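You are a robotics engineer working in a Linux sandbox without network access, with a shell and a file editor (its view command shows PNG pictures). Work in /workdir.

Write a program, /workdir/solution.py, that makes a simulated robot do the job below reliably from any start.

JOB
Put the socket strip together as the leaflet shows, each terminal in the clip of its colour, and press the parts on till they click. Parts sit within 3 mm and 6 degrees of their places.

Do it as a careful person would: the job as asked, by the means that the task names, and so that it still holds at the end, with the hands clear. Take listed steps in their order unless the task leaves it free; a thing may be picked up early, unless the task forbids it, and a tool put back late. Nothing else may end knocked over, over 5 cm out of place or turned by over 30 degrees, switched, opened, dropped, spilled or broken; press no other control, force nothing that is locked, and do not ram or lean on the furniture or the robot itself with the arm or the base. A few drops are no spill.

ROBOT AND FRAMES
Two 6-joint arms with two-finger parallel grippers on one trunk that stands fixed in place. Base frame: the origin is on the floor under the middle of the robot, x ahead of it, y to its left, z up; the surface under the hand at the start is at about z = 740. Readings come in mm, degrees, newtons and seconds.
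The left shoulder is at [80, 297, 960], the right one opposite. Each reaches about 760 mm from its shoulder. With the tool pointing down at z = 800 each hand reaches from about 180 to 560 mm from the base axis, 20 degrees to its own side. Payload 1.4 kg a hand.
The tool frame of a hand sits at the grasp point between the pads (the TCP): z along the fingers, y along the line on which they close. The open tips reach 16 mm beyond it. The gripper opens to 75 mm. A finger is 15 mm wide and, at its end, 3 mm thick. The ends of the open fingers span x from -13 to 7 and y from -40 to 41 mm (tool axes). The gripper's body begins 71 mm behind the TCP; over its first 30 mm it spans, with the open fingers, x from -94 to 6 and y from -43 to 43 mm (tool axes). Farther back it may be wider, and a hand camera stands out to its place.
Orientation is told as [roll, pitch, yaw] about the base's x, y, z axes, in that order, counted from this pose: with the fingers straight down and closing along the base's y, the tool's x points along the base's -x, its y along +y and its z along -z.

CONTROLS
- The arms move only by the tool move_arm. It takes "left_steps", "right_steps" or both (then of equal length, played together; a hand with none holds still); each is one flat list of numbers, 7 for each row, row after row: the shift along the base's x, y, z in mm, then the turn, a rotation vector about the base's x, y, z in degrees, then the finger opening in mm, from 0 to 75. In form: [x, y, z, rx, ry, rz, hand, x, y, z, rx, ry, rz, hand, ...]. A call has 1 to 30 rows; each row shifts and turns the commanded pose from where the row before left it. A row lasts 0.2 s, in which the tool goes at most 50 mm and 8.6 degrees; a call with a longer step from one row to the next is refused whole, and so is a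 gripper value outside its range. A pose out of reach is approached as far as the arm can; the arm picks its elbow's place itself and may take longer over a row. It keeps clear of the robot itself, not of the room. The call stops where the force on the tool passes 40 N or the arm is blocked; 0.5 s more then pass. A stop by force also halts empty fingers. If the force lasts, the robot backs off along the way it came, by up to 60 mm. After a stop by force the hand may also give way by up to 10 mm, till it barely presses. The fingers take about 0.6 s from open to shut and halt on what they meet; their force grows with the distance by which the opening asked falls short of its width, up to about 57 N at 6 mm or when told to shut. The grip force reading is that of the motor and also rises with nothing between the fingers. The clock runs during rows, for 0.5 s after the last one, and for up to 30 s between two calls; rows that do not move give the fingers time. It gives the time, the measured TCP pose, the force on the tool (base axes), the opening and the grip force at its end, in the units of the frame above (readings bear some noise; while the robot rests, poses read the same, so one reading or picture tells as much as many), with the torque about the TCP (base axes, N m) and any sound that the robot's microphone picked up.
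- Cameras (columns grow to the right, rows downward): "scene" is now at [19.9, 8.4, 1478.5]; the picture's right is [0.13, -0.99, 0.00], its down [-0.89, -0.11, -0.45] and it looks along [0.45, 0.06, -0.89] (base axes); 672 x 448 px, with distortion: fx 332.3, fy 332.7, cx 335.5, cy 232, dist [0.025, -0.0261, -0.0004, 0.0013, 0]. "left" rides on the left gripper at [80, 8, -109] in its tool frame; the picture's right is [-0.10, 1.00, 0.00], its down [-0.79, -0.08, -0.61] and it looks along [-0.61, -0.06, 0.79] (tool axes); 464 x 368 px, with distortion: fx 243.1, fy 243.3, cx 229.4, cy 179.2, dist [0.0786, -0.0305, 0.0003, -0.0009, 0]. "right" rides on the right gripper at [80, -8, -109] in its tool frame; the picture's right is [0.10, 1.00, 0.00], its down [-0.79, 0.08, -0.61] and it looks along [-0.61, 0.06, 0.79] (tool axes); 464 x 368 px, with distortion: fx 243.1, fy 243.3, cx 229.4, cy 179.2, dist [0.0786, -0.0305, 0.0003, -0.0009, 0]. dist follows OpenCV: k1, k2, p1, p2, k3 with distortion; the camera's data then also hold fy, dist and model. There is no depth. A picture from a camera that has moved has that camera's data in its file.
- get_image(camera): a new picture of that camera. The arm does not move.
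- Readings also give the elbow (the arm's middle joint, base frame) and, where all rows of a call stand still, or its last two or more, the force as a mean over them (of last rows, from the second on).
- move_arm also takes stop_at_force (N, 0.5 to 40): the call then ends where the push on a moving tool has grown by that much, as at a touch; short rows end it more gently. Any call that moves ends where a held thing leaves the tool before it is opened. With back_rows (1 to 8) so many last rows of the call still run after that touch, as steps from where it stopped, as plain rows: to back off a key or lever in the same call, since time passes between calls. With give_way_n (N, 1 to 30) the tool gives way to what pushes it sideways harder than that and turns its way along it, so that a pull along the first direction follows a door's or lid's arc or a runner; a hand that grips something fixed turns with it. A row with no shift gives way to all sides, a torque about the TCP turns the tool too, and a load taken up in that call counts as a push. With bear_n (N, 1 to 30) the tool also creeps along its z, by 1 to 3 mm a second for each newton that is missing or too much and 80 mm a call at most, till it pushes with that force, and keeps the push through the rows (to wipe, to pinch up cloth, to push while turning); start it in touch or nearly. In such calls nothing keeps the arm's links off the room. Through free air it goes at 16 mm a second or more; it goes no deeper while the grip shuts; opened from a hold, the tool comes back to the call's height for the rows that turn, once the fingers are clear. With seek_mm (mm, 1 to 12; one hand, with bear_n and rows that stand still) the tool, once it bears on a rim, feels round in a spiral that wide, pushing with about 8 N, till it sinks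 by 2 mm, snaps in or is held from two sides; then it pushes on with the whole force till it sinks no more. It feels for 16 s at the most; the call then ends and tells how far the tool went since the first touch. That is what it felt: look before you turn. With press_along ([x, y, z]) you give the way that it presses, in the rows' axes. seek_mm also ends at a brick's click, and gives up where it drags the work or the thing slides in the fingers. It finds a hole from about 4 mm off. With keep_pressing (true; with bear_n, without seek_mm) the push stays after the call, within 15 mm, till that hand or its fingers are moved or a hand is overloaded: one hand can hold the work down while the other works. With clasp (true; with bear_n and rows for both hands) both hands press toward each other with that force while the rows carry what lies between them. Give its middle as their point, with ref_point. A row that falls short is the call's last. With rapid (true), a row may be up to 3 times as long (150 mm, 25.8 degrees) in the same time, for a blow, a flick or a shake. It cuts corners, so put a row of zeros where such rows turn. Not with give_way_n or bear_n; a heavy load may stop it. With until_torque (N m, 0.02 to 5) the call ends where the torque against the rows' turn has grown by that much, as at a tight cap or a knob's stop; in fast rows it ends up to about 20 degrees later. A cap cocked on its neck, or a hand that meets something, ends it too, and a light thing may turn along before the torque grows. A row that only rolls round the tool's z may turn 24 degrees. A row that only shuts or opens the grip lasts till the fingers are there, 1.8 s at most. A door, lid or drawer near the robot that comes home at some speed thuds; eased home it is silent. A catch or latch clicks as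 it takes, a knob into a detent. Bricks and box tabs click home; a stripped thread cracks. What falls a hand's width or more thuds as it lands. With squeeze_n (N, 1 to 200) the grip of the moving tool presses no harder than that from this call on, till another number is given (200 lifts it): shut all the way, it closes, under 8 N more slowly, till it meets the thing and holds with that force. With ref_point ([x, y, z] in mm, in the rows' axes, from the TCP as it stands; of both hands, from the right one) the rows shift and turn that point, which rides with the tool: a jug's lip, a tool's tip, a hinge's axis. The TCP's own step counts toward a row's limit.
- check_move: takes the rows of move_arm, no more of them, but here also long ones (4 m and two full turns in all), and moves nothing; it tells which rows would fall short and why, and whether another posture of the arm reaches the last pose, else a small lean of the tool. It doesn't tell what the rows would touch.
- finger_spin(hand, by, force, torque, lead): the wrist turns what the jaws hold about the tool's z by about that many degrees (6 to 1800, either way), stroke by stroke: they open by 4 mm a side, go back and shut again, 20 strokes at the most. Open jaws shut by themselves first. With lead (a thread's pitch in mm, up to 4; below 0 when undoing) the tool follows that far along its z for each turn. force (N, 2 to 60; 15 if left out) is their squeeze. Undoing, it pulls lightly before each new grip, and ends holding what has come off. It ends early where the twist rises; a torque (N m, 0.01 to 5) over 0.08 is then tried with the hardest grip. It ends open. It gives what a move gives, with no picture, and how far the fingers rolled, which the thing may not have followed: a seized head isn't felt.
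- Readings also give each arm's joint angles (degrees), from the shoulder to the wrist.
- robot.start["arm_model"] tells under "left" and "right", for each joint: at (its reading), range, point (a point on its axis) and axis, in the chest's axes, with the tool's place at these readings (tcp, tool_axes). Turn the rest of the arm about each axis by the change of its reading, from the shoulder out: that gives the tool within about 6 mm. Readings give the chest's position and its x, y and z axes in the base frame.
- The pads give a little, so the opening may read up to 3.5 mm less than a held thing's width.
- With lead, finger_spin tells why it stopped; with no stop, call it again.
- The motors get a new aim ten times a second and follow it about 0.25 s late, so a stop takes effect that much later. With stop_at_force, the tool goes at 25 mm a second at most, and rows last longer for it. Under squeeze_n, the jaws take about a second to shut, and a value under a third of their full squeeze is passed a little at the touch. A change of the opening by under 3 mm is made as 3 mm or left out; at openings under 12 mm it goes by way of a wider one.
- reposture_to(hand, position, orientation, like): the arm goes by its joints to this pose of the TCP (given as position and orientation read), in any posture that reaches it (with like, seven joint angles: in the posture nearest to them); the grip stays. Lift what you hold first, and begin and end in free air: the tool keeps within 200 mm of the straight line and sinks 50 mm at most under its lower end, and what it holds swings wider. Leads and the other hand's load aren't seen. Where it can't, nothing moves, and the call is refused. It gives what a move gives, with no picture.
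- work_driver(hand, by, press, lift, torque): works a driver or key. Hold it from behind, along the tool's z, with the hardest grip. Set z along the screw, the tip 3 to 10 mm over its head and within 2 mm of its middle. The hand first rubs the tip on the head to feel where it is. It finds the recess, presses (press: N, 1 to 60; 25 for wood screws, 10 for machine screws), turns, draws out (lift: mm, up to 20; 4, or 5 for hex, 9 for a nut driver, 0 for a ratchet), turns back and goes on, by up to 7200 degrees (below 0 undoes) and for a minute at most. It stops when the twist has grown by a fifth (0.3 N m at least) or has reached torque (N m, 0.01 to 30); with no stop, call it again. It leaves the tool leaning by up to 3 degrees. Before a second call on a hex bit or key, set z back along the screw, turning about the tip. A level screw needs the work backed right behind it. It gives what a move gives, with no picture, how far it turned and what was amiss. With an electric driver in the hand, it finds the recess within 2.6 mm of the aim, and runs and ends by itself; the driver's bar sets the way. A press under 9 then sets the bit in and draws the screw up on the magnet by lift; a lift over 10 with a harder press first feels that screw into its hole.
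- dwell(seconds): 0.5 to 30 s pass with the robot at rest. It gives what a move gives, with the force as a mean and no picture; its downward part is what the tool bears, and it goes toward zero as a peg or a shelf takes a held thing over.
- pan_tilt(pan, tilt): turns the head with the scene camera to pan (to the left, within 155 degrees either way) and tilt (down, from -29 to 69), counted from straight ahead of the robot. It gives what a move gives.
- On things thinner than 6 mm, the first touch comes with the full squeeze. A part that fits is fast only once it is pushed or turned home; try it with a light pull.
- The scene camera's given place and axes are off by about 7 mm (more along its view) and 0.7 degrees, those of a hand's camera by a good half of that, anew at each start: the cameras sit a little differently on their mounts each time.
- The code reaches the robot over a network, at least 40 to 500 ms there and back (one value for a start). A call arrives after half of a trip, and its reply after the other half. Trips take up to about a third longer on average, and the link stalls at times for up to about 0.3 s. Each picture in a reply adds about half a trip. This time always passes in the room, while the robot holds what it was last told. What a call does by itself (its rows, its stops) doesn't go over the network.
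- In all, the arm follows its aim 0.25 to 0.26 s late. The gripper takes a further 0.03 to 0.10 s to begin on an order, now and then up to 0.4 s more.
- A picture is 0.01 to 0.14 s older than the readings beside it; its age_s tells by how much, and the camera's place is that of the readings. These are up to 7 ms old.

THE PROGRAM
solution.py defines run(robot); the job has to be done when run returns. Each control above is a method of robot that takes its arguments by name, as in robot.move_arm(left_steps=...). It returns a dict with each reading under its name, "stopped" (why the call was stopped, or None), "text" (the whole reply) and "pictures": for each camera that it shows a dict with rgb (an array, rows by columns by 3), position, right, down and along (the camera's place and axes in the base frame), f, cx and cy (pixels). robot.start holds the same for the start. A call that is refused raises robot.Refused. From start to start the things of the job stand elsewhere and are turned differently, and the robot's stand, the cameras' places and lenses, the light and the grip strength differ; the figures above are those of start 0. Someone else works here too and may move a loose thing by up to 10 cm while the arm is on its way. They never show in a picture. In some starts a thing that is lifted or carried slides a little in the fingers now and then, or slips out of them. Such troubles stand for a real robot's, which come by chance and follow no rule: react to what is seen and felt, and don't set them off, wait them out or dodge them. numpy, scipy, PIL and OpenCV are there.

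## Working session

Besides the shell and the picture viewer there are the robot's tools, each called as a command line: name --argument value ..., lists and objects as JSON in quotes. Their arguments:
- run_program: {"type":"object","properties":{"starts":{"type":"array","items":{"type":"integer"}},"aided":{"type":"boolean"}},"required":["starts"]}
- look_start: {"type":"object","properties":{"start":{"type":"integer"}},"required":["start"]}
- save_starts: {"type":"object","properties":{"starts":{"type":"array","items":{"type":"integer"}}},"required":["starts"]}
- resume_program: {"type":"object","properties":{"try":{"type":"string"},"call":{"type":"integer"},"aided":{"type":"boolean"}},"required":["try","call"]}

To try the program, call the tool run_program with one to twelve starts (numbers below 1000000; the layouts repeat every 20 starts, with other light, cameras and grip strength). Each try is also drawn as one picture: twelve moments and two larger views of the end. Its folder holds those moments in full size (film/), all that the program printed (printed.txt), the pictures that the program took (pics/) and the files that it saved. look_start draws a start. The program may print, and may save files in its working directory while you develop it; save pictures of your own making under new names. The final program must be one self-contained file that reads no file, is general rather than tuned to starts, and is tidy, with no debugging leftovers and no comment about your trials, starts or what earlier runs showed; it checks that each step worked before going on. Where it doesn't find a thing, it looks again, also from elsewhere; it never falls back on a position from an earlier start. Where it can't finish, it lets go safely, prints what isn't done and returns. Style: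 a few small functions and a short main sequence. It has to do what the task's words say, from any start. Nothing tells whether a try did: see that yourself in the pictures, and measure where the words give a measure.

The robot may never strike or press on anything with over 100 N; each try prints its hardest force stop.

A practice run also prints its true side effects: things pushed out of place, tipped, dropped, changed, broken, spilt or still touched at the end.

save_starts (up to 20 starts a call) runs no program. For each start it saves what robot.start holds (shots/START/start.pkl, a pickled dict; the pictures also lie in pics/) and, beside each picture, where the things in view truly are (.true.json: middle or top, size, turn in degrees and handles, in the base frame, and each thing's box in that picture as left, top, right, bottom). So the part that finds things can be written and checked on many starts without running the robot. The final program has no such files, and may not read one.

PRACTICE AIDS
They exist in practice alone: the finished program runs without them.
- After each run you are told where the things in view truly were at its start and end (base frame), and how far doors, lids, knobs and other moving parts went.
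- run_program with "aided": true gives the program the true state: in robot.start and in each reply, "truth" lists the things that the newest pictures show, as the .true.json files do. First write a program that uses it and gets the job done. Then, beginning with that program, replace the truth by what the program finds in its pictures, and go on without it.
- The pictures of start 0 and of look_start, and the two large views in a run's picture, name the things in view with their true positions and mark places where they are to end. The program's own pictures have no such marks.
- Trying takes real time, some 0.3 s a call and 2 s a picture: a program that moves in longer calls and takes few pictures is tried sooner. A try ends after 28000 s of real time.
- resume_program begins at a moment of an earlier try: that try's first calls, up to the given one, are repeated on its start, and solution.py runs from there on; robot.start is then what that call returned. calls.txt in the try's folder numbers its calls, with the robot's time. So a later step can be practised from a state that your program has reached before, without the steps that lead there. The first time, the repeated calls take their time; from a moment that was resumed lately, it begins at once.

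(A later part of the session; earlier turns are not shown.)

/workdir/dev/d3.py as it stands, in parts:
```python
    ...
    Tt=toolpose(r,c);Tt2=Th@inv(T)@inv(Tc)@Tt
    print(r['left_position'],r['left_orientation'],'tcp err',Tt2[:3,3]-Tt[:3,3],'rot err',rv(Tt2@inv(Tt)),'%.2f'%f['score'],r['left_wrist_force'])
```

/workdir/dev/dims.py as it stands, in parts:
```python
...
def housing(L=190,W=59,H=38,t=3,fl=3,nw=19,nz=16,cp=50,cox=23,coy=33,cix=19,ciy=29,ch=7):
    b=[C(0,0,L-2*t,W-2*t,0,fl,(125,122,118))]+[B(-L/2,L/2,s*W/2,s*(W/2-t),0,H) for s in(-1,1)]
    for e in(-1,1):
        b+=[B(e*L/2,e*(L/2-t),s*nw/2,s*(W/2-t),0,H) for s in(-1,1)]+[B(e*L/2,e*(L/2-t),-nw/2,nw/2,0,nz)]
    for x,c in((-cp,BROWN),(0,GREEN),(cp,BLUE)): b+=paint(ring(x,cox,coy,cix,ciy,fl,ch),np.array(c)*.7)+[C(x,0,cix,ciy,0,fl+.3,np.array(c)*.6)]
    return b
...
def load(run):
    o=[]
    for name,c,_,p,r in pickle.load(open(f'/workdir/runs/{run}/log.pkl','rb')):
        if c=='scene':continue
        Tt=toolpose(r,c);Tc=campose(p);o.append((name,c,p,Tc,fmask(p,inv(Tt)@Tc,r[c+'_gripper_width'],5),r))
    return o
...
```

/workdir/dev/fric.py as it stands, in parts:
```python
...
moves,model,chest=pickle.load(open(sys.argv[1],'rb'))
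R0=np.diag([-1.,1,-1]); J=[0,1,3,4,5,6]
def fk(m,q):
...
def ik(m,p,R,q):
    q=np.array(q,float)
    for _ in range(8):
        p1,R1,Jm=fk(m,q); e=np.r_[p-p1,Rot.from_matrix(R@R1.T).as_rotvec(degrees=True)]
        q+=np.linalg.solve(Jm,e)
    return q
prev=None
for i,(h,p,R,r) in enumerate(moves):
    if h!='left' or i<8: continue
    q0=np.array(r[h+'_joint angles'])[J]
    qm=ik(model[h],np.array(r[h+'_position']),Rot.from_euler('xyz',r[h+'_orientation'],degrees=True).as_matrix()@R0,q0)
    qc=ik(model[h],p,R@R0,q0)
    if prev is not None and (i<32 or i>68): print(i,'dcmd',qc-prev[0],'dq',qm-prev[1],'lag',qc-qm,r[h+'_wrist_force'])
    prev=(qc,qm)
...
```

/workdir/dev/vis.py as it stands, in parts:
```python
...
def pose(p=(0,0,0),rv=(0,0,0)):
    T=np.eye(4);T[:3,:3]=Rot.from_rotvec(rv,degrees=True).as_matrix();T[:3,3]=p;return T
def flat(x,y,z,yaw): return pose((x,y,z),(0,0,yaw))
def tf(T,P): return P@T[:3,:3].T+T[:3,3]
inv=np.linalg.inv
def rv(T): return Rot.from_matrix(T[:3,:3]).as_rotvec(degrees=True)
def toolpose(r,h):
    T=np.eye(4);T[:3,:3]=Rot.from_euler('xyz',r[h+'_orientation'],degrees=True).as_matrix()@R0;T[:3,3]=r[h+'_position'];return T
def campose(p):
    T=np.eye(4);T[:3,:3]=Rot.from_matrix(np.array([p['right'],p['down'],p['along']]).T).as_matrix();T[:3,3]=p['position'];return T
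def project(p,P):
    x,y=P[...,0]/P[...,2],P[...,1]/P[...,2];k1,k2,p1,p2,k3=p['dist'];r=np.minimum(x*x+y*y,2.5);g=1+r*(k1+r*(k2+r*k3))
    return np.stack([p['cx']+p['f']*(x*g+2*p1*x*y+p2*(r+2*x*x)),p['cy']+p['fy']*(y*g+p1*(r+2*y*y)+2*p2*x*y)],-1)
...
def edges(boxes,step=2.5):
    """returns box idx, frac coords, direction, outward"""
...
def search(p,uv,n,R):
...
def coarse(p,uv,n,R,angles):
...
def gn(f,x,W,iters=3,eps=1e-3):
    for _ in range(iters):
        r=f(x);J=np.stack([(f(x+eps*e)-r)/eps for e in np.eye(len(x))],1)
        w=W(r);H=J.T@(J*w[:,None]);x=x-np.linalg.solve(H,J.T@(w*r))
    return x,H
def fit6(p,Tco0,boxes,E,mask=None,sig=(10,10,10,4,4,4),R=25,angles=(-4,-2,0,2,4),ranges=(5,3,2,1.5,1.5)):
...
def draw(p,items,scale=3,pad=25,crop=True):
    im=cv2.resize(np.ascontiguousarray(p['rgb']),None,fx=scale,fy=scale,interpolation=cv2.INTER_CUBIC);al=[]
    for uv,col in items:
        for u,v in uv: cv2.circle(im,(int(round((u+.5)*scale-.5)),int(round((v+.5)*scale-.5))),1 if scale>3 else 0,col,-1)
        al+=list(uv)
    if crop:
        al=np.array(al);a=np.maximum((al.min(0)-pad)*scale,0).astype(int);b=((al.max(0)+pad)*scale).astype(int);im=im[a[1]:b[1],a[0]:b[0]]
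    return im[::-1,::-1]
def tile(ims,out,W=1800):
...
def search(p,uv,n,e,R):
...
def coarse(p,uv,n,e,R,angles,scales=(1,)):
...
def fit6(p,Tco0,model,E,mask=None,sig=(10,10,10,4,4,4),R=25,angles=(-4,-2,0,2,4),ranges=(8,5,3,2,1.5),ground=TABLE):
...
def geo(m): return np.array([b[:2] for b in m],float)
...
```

View /workdir/pics/m0.png

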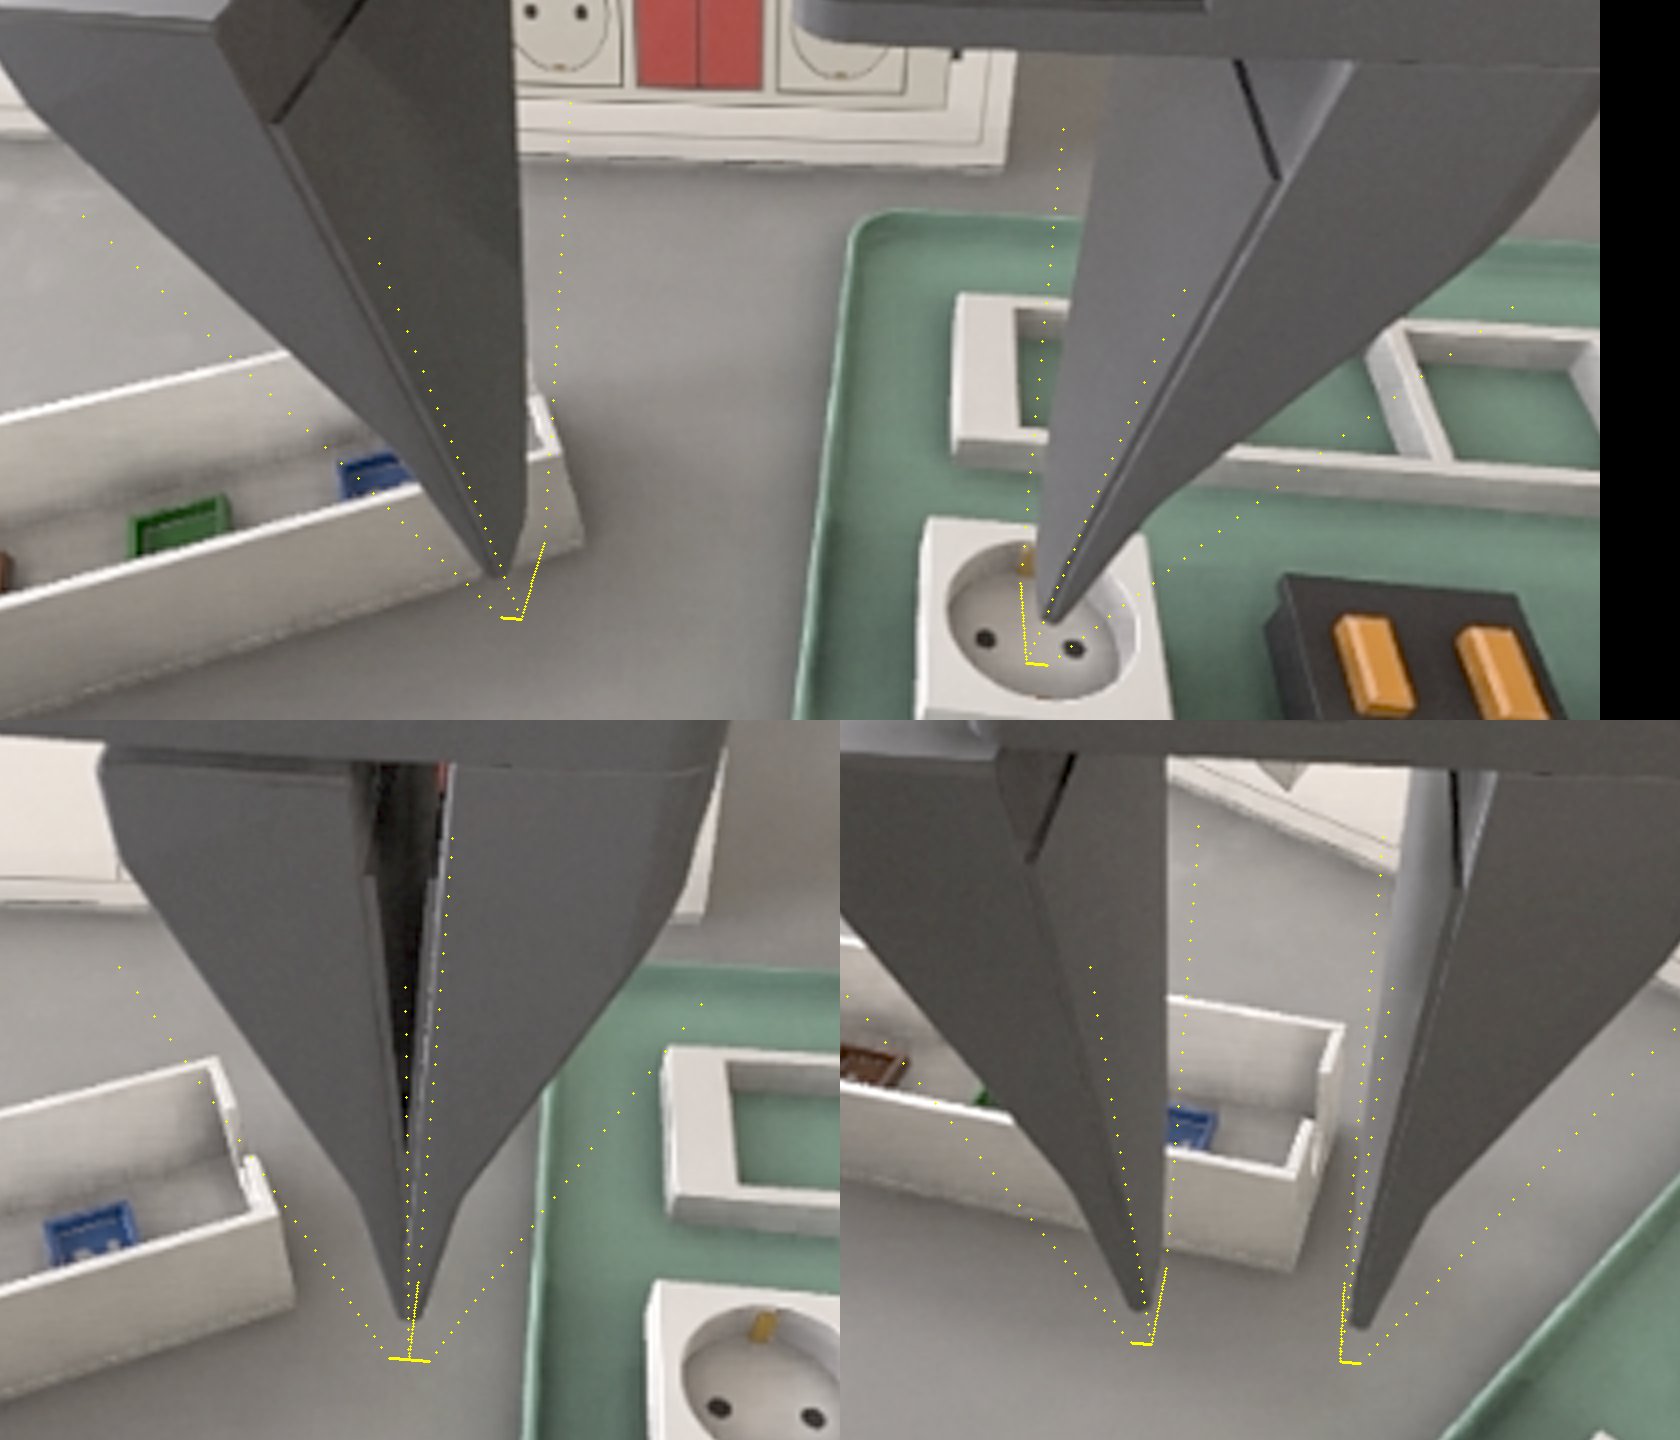

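```bash
cd /workdir/dev; cat > d5.py <<'EOF'
from dims import *
from scipy.optimize import least_squares
L=load('005_start0');st=pickle.load(open('../shots/0/start.pkl','rb'))
M=inv(toolpose(st,'right'))@campose(st['pictures']['right']);p=L[1][2];print(M)
def uv(X,Y,x0): return np.array([463.5-(x0+X/4),367.5-(60+Y/4)])
obs={'A':[(74.9,0,uv(497,577,40)),(74.9,1,uv(1052,623,40)),(0,0,uv(404,598,130)),(0,1,uv(416,598,130)),(28.2,0,uv(300,590,130)),(28.2,1,uv(521,608,130))],
'B':[(74.9,0,uv(526,512,40)),(74.9,1,uv(1038,545,40)),(28.2,0,uv(324,520,130))],
'C':[(74.9,0,uv(383,440,40)),(74.9,1,uv(1175,497,40)),(0,0,uv(360,477,130)),(0,1,uv(463,477,130)),(28.2,0,uv(235,475,130)),(28.2,1,uv(590,495,130))],
'D':[(74.9,0,uv(25,105,40)),(74.9,1,uv(1500,240,40)),(0,0,uv(120,135,130)),(0,1,uv(700,160,130))],
'G':[(74.9,0,uv(275,123,40)),(74.9,1,uv(1278,178,40)),(28.2,0,uv(190,140,130)),(28.2,1,uv(618,165,130))]}
for k,o in obs.items():
    f=lambda x:np.concatenate([project(p,tf(inv(M),np.array([[x[0],x[3]+(1-2*s)*(x[1]+w/2),x[2]]])))[0]-q for w,s,q in o])
    r=least_squares(f,[0,0,0,0]);print(k,r.x,np.abs(r.fun).max())
EOF
python3 d5.py
```

```text
[[   0.1    -0.79   -0.61   79.06]
 [   1.      0.08    0.06   -8.11]
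 [   0.     -0.61    0.79 -109.72]
 [   0.      0.      0.      1.  ]]
A [ 6.35  0.99  3.94 -0.36] 0.4847781707164245
B [-5.48 -0.31  3.33 -0.33] 1.0436870128095563
C [ 11.02   5.53 -27.96  -1.  ] 3.0034132669948406
D [  3.27  25.34 -60.58   1.7 ] 9.894970337639847
G [  6.13   3.69 -63.53   0.15] 0.6413582669070479
```

```bash
cd /workdir/dev; cat > d6.py <<'EOF'
from dims import *
from scipy.optimize import least_squares
P0=dict(xa=6.3,ta=1.8,zt=10,xb=-5.5,xc=6.3,tc=5.5,zc=-12,td=19,zd=-45,xf=-45,zf=-25,tf=0.,xd=6.3)
def fingers(d,w):
    P=[];D=[];O=[]
    for s in(-1,1):
        A,A0,Bk,Ck,Dk,F=np.array([[d['xa'],d['ta'],d['zt']],[d['xa'],0,d['zt']],[d['xb'],0,d['zt']],[d['xc'],d['tc'],d['zc']],[d['xd'],d['td'],d['zd']],[d['xf'],d['tf'],d['zf']]])*[1,s,1]+[0,s*w/2,0]
        for a,b,n,o in((A,Ck,10,s),(Ck,Dk,16,s),(A0,Bk,6,-s),(Bk,F,14,-s),(A0,A,1,0)):
            if o==-s and w<20: continue
            t=np.linspace(.1,.9,n)[:,None] if n>1 else np.array([[.5]]*3)
            P.append(a+(b-a)*t);D+=[(b-a)/np.linalg.norm(b-a)]*len(t);O+=[[0,o,0] if o else [0,0,1]]*len(t)
    return np.concatenate(P),np.array(D),np.array(O)
def meas(p,M,d,w,R):
    P,D,O=fingers(d,w);T=inv(M);uv=project(p,tf(T,P));t=project(p,tf(T,P+D))-uv;n=np.stack([-t[:,1],t[:,0]],1);n/=np.linalg.norm(n,axis=1)[:,None]
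    n*=np.sign(((project(p,tf(T,P+O))-uv)*n).sum(1))[:,None];e=np.ones((len(n),3))/3**.5
    return uv,n,e
def fitm(p,M0,d,w):
    sig=np.array([4,4,6,.4,.4,.4]);T=lambda x:M0@pose(x[:3],x[3:]);P=fingers(d,w)[0]
    uv,n,e=meas(p,M0,d,w,0);s,q=coarse(p,uv,n,e,20,[0],[.92,.96,1,1.04,1.08])
    x,H=gn(lambda x:np.r_[(project(p,tf(inv(T(x)),P))-q).ravel()/5,x/sig],np.zeros(6),lambda r:np.ones(len(r)))
    for R in(8,5,3,2):
        uv,n,e=meas(p,T(x),d,w,R);off,ww=search(p,uv,n,e,R);q=uv+n*off[:,None]
        x,H=gn(lambda x:np.r_[((project(p,tf(inv(T(x)),P))-q)*n).sum(1),x/sig],x,lambda r:np.r_[4*ww/(1+(r[:-6]/(R/3))**2),np.ones(6)])
    return x
if __name__=='__main__':
    V=[]
    for s in range(20):
        st=pickle.load(open(f'../shots/{s}/start.pkl','rb'))
        for h in('left','right'):
            M=inv(toolpose(st,h))@campose(st['pictures'][h]);V.append([M,[(st['pictures'][h],st[h+'_gripper_width'])]])
            if s<3: print(s,h,M[:3,3],rv(M))
    L=load('005_start0');V[1][1]+=[(L[i][2],L[i][5]['right_gripper_width']) for i in(1,3,5,7)]*3
    d=dict(P0);keys=list(d);nk=len(keys);sig=np.array([4,4,6,.4,.4,.4])
    for outer in range(2):
        X=np.array([fitm(v[1][0][0],v[0],d,v[1][0][1]) for v in V])
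        for R in(5,3,2,2):
            O=[]
            for i,(M,ps) in enumerate(V):
                for p,w in ps:
                    uv,n,e=meas(p,M@pose(X[i,:3],X[i,3:]),d,w,R);off,ww=search(p,uv,n,e,R);O.append((i,p,w,uv+n*off[:,None],n,ww))
            def res(x):
                dd=dict(zip(keys,x[:nk]));Y=x[nk:].reshape(-1,6);Ts=[inv(v[0]@pose(y[:3],y[3:])) for v,y in zip(V,Y)];F={w:fingers(dd,w)[0] for w in set(o[2] for o in O)}
                return np.concatenate([((project(p,tf(Ts[i],F[w]))-q)*n).sum(1) for i,p,w,q,n,_ in O]+[(Y/sig).ravel(),(x[:nk]-list(P0.values()))/8,[(dd['xa']-dd['xc'])*3,(dd['xa']-dd['xd'])*3,dd['tf']*3]])
            ww=np.concatenate([o[5] for o in O]);n_=len(ww)
            x,H=gn(res,np.r_[list(d.values()),X.ravel()],lambda r:np.r_[2*ww/(1+(r[:n_]/(R/3))**2),np.ones(len(r)-n_)],iters=2)
            d=dict(zip(keys,x[:nk]));X=x[nk:].reshape(-1,6)
        print({k:round(float(v),2) for k,v in d.items()},np.sqrt(np.diag(inv(H)))[:nk])
    print('mean',X.mean(0),'sd',X.std(0));print(X[:6])
    for i in(0,1): print((V[i][0]@pose(X[i,:3],X[i,3:]))[:3,3])
    ims=[]
    for i,p,w,q,n,ww in O[:6]+O[20:24]:
        uv=meas(p,V[i][0]@pose(X[i,:3],X[i,3:]),d,w,0)[0];ims.append(draw(p,[(uv,(255,255,0))],3,6))
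    tile(ims,'../pics/m0.png')
EOF
time python3 d6.py
```

```text
0 left [  79.53    8.08 -109.37] [-28.37 -31.42  91.74]
0 right [  79.06   -8.11 -109.72] [-30.48 -27.85  81.05]
1 left [  79.74    8.28 -109.61] [-28.34 -31.36  91.66]
1 right [  79.05   -7.72 -109.9 ] [-30.49 -27.7   81.07]
2 left [  79.57    6.93 -109.52] [-28.42 -31.43  91.78]
2 right [  80.64   -8.98 -110.04] [-30.51 -27.83  81.09]
{'xa': 6.29, 'ta': 2.48, 'zt': 14.03, 'xb': -7.63, 'xc': 7.49, 'tc': 6.47, 'zc': -14.24, 'td': 17.59, 'zd': -41.2, 'xf': -38.68, 'zf': -26.58, 'tf': 0.7, 'xd': 7.59} [0.76 0.05 0.84 0.78 0.76 0.09 0.87 3.02 7.31 4.78 6.28 0.12 0.76]
{'xa': 6.29, 'ta': 2.48, 'zt': 14.02, 'xb': -7.68, 'xc': 7.47, 'tc': 6.48, 'zc': -14.22, 'td': 18.31, 'zd': -42.86, 'xf': -37.56, 'zf': -25.13, 'tf': 0.67, 'xd': 7.55} [0.76 0.05 0.84 0.78 0.76 0.09 0.87 3.07 7.36 4.7  6.17 0.13 0.77]
mean [0.37 0.08 0.07 0.07 0.01 0.04] sd [2.48 2.72 4.97 0.19 0.18 0.22]
[[ 1.54 -1.51 -3.54  0.23 -0.06 -0.2 ]
 [ 0.37 -4.08  6.8   0.68 -0.04  0.27]
 [ 1.67 -2.91 -4.86 -0.03  0.24  0.04]
 [ 2.76  1.82 -9.38  0.09 -0.05  0.14]
 [ 0.73  1.85 -9.66 -0.17  0.14 -0.31]
 [-0.6   1.79  1.99  0.22 -0.05 -0.1 ]]
[  82.73    9.94 -111.24]
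[  78.16   -7.67 -101.85]
real	0m48.745s
user	0m48.339s
sys	0m2.452s
```

View /workdir/pics/m0.png

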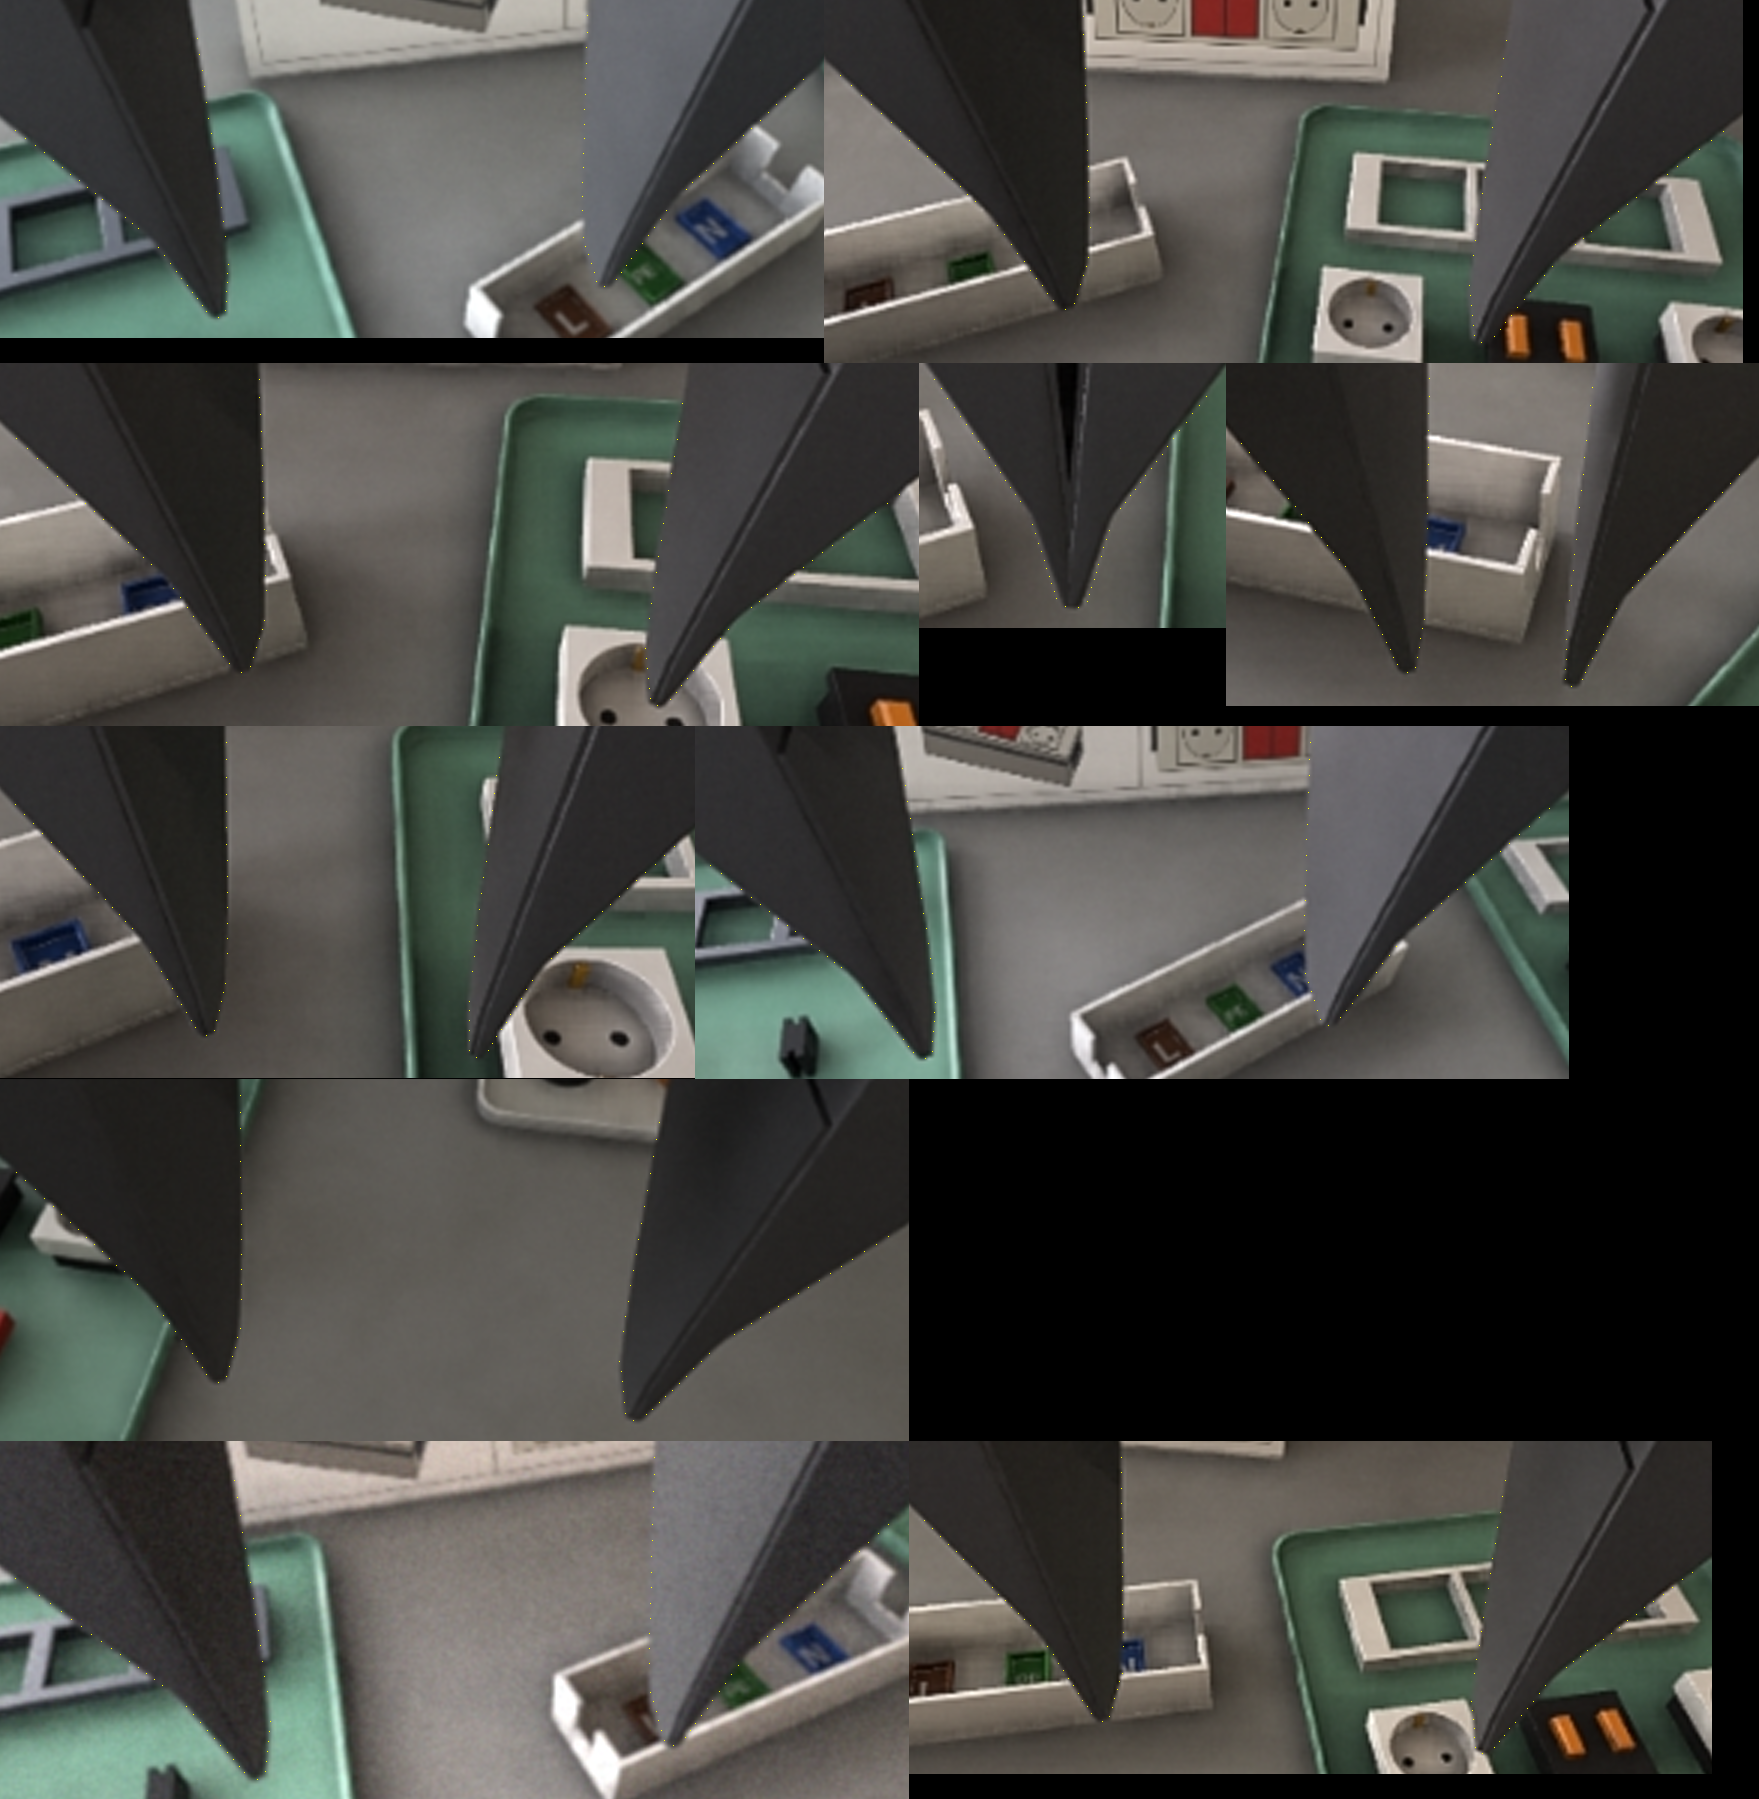

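```bash
cd /workdir/dev; cat > d7.py <<'EOF'
import sys; sys.argv=['','../runs/005_start0/moves.pkl']
exec(open('fric.py').read().split('prev=None')[0])
from dims import *
import d6
m=housing(nw=18,nz=16,cox=22.6,coy=32.6,cix=18.8,ciy=28.8,ch=8.5,fl=4);E=edges(geo(m),2)
Th=flat(400,121,740,-65);st=pickle.load(open('../shots/0/start.pkl','rb'))
M0=inv(toolpose(st,'left'))@campose(st['pictures']['left']);M=M0@pose([1.54,-1.51,-3.54],[.23,-.06,-.2])
Q=[];tau=[];lag=[];tt=[]
for h,p,R,r in moves:
    if h!='left':continue
    T=toolpose(r,h);q=ik(model[h],T[:3,3],T[:3,:3],np.array(r[h+'_joint angles'])[J]);Q.append(q);tt.append(r['time'])
    lag.append(ik(model[h],p,R@R0,q)-q);Jm=fk(model[h],q)[2];tau.append(Jm[:3].T@np.array(r[h+'_wrist_force'])*180/np.pi/1000+Jm[3:].T@r[h+'_wrist_torque'])
Q=np.array(Q);tau=np.array(tau)[4:];lag=np.array(lag)[4:]
for j in range(6):
    a,b=np.polyfit(tau[:,j],lag[:,j],1);print(j,'deg/Nm %.2f off %.2f resid %.2f'%(a,b,np.std(lag[:,j]-a*tau[:,j]-b)))
D=[];idx=[]
for _,c,p,Tc,mask,r in load('005_start0')[8:]:
    T,f=fit6(p,inv(Tc)@Th,m,E,mask)
    Tt=Th@inv(T)@inv(M);i=tt.index(r['time']);Tr=Tc@inv(M0)
    qr=ik(model[c],Tr[:3,3],Tr[:3,:3],Q[i]);dq=ik(model[c],Tt[:3,3],Tt[:3,:3],Q[i])-qr;D.append(dq);idx.append(i)
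    print(dq,'last move',Q[i]-Q[i-1],'cam-vs-tcp read',(Tr[:3,3]-r['left_position']))
D=np.array(D)
for j in range(6):
    o=[]
    for b in (0,.05,.1,.15,.2,.3):
        s=0;S=[0]
        for i in range(1,len(Q)): s=np.clip(s+Q[i,j]-Q[i-1,j],-b,b);S.append(s)
        o.append(np.std(D[:,j]+np.array(S)[idx]))
    print(j,np.array(o))
EOF
python3 d7.py
```

```text
0 deg/Nm -0.55 off 0.09 resid 0.23
1 deg/Nm 0.73 off -0.01 resid 0.85
2 deg/Nm -0.50 off -0.08 resid 0.31
3 deg/Nm 0.41 off 0.01 resid 0.38
4 deg/Nm 0.04 off 0.12 resid 0.41
5 deg/Nm -1.56 off 0.08 resid 0.41
[-0.5   1.63 -2.5   2.87  0.03 -3.68] last move [  1.04   6.63   5.   -11.43   0.09   1.74] cam-vs-tcp read [-0.06  0.01  0.04]
[-0.38  1.72 -2.59  2.77  0.08 -3.65] last move [-0.09 -0.07 -0.54  0.12 -0.07 -0.09] cam-vs-tcp read [-0.14 -0.24 -0.01]
[-0.19  1.65 -2.49  2.76  0.07 -3.65] last move [-0.07 -0.07  0.08 -0.08  0.07 -0.07] cam-vs-tcp read [-0.04  0.08  0.06]
[-0.19  1.61 -2.41  2.65  0.07 -3.62] last move [-0.02 -0.02 -0.04  0.48 -0.   -0.01] cam-vs-tcp read [ 0.24 -0.19 -0.11]
[-0.38  1.66 -2.39  2.61  0.04 -3.72] last move [ 0.22 -0.05 -0.02  0.43  0.64  0.22] cam-vs-tcp read [ 0.22 -0.09 -0.02]
[-0.15  1.65 -2.56  2.72 -0.02 -3.67] last move [-0.38  0.78 -7.26  5.13  1.76  0.12] cam-vs-tcp read [-0.29  0.36  0.06]
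[-0.58  1.69 -2.38  2.54 -0.02 -3.78] last move [ 0.7  -0.06 -0.06  0.87  1.89  2.53] cam-vs-tcp read [ 0.27 -0.23  0.24]
[-0.5   1.7  -2.27  2.62 -0.08 -3.78] last move [ 2.71 -1.48  3.93 -0.5   2.57  0.21] cam-vs-tcp read [ 0.3  -0.12  0.1 ]
[-0.46  1.7  -2.4   2.67  0.03 -3.69] last move [ 2.03 -0.11  0.04  0.81  0.54  1.32] cam-vs-tcp read [ 0.08 -0.1  -0.1 ]
[-0.14  1.68 -2.39  2.73  0.18 -3.54] last move [-1.66 -0.02  1.52 -2.33 -1.74 -1.48] cam-vs-tcp read [ 0.11 -0.31  0.12]
[-0.56  1.74 -2.41  2.64 -0.06 -3.72] last move [-0.   -0.21  2.42 -0.    1.03 -0.12] cam-vs-tcp read [-0.22 -0.34  0.08]
[-0.58  1.69 -2.27  2.68 -0.03 -3.8 ] last move [ 0.88 -2.82  5.72 -3.77  0.13  1.58] cam-vs-tcp read [ 0.29 -0.34 -0.  ]
[-0.57  1.59 -2.42  2.8  -0.01 -3.74] last move [ 0.52  0.29 -0.54 -3.14  0.57  1.24] cam-vs-tcp read [ 0.05 -0.19  0.27]
[-0.59  1.58 -2.23  2.45 -0.05 -3.76] last move [ 0.96 -0.05 -2.69  5.16  1.57  0.02] cam-vs-tcp read [-0.28  0.03  0.17]
[-0.39  1.74 -2.43  2.61  0.19 -3.75] last move [-0.11 -0.06  0.03  0.96 -1.63  0.88] cam-vs-tcp read [ 0.13 -0.16 -0.05]
[-0.18  1.74 -2.32  2.76  0.15 -3.75] last move [-0.37 -1.91  6.86 -4.91 -1.12  0.91] cam-vs-tcp read [ 1.4  -0.68  0.96]
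[-0.47  1.72 -2.72  2.79  0.01 -3.65] last move [ 3.17  3.79 -6.36  4.94  2.29 -0.36] cam-vs-tcp read [-0.11 -0.01  0.21]
[-0.6   1.61 -2.08  2.57 -0.03 -3.8 ] last move [ 2.2  -3.74  6.7  -6.77  3.68 -0.25] cam-vs-tcp read [ 0.7  -0.31 -0.14]
0 [0.16 0.12 0.09 0.05 0.04 0.09]
1 [0.05 0.05 0.07 0.11 0.15 0.24]
2 [0.14 0.17 0.2  0.24 0.28 0.36]
3 [0.1  0.09 0.11 0.15 0.19 0.28]
4 [0.08 0.05 0.04 0.07 0.11 0.17]
5 [0.07 0.06 0.08 0.11 0.14 0.21]
```

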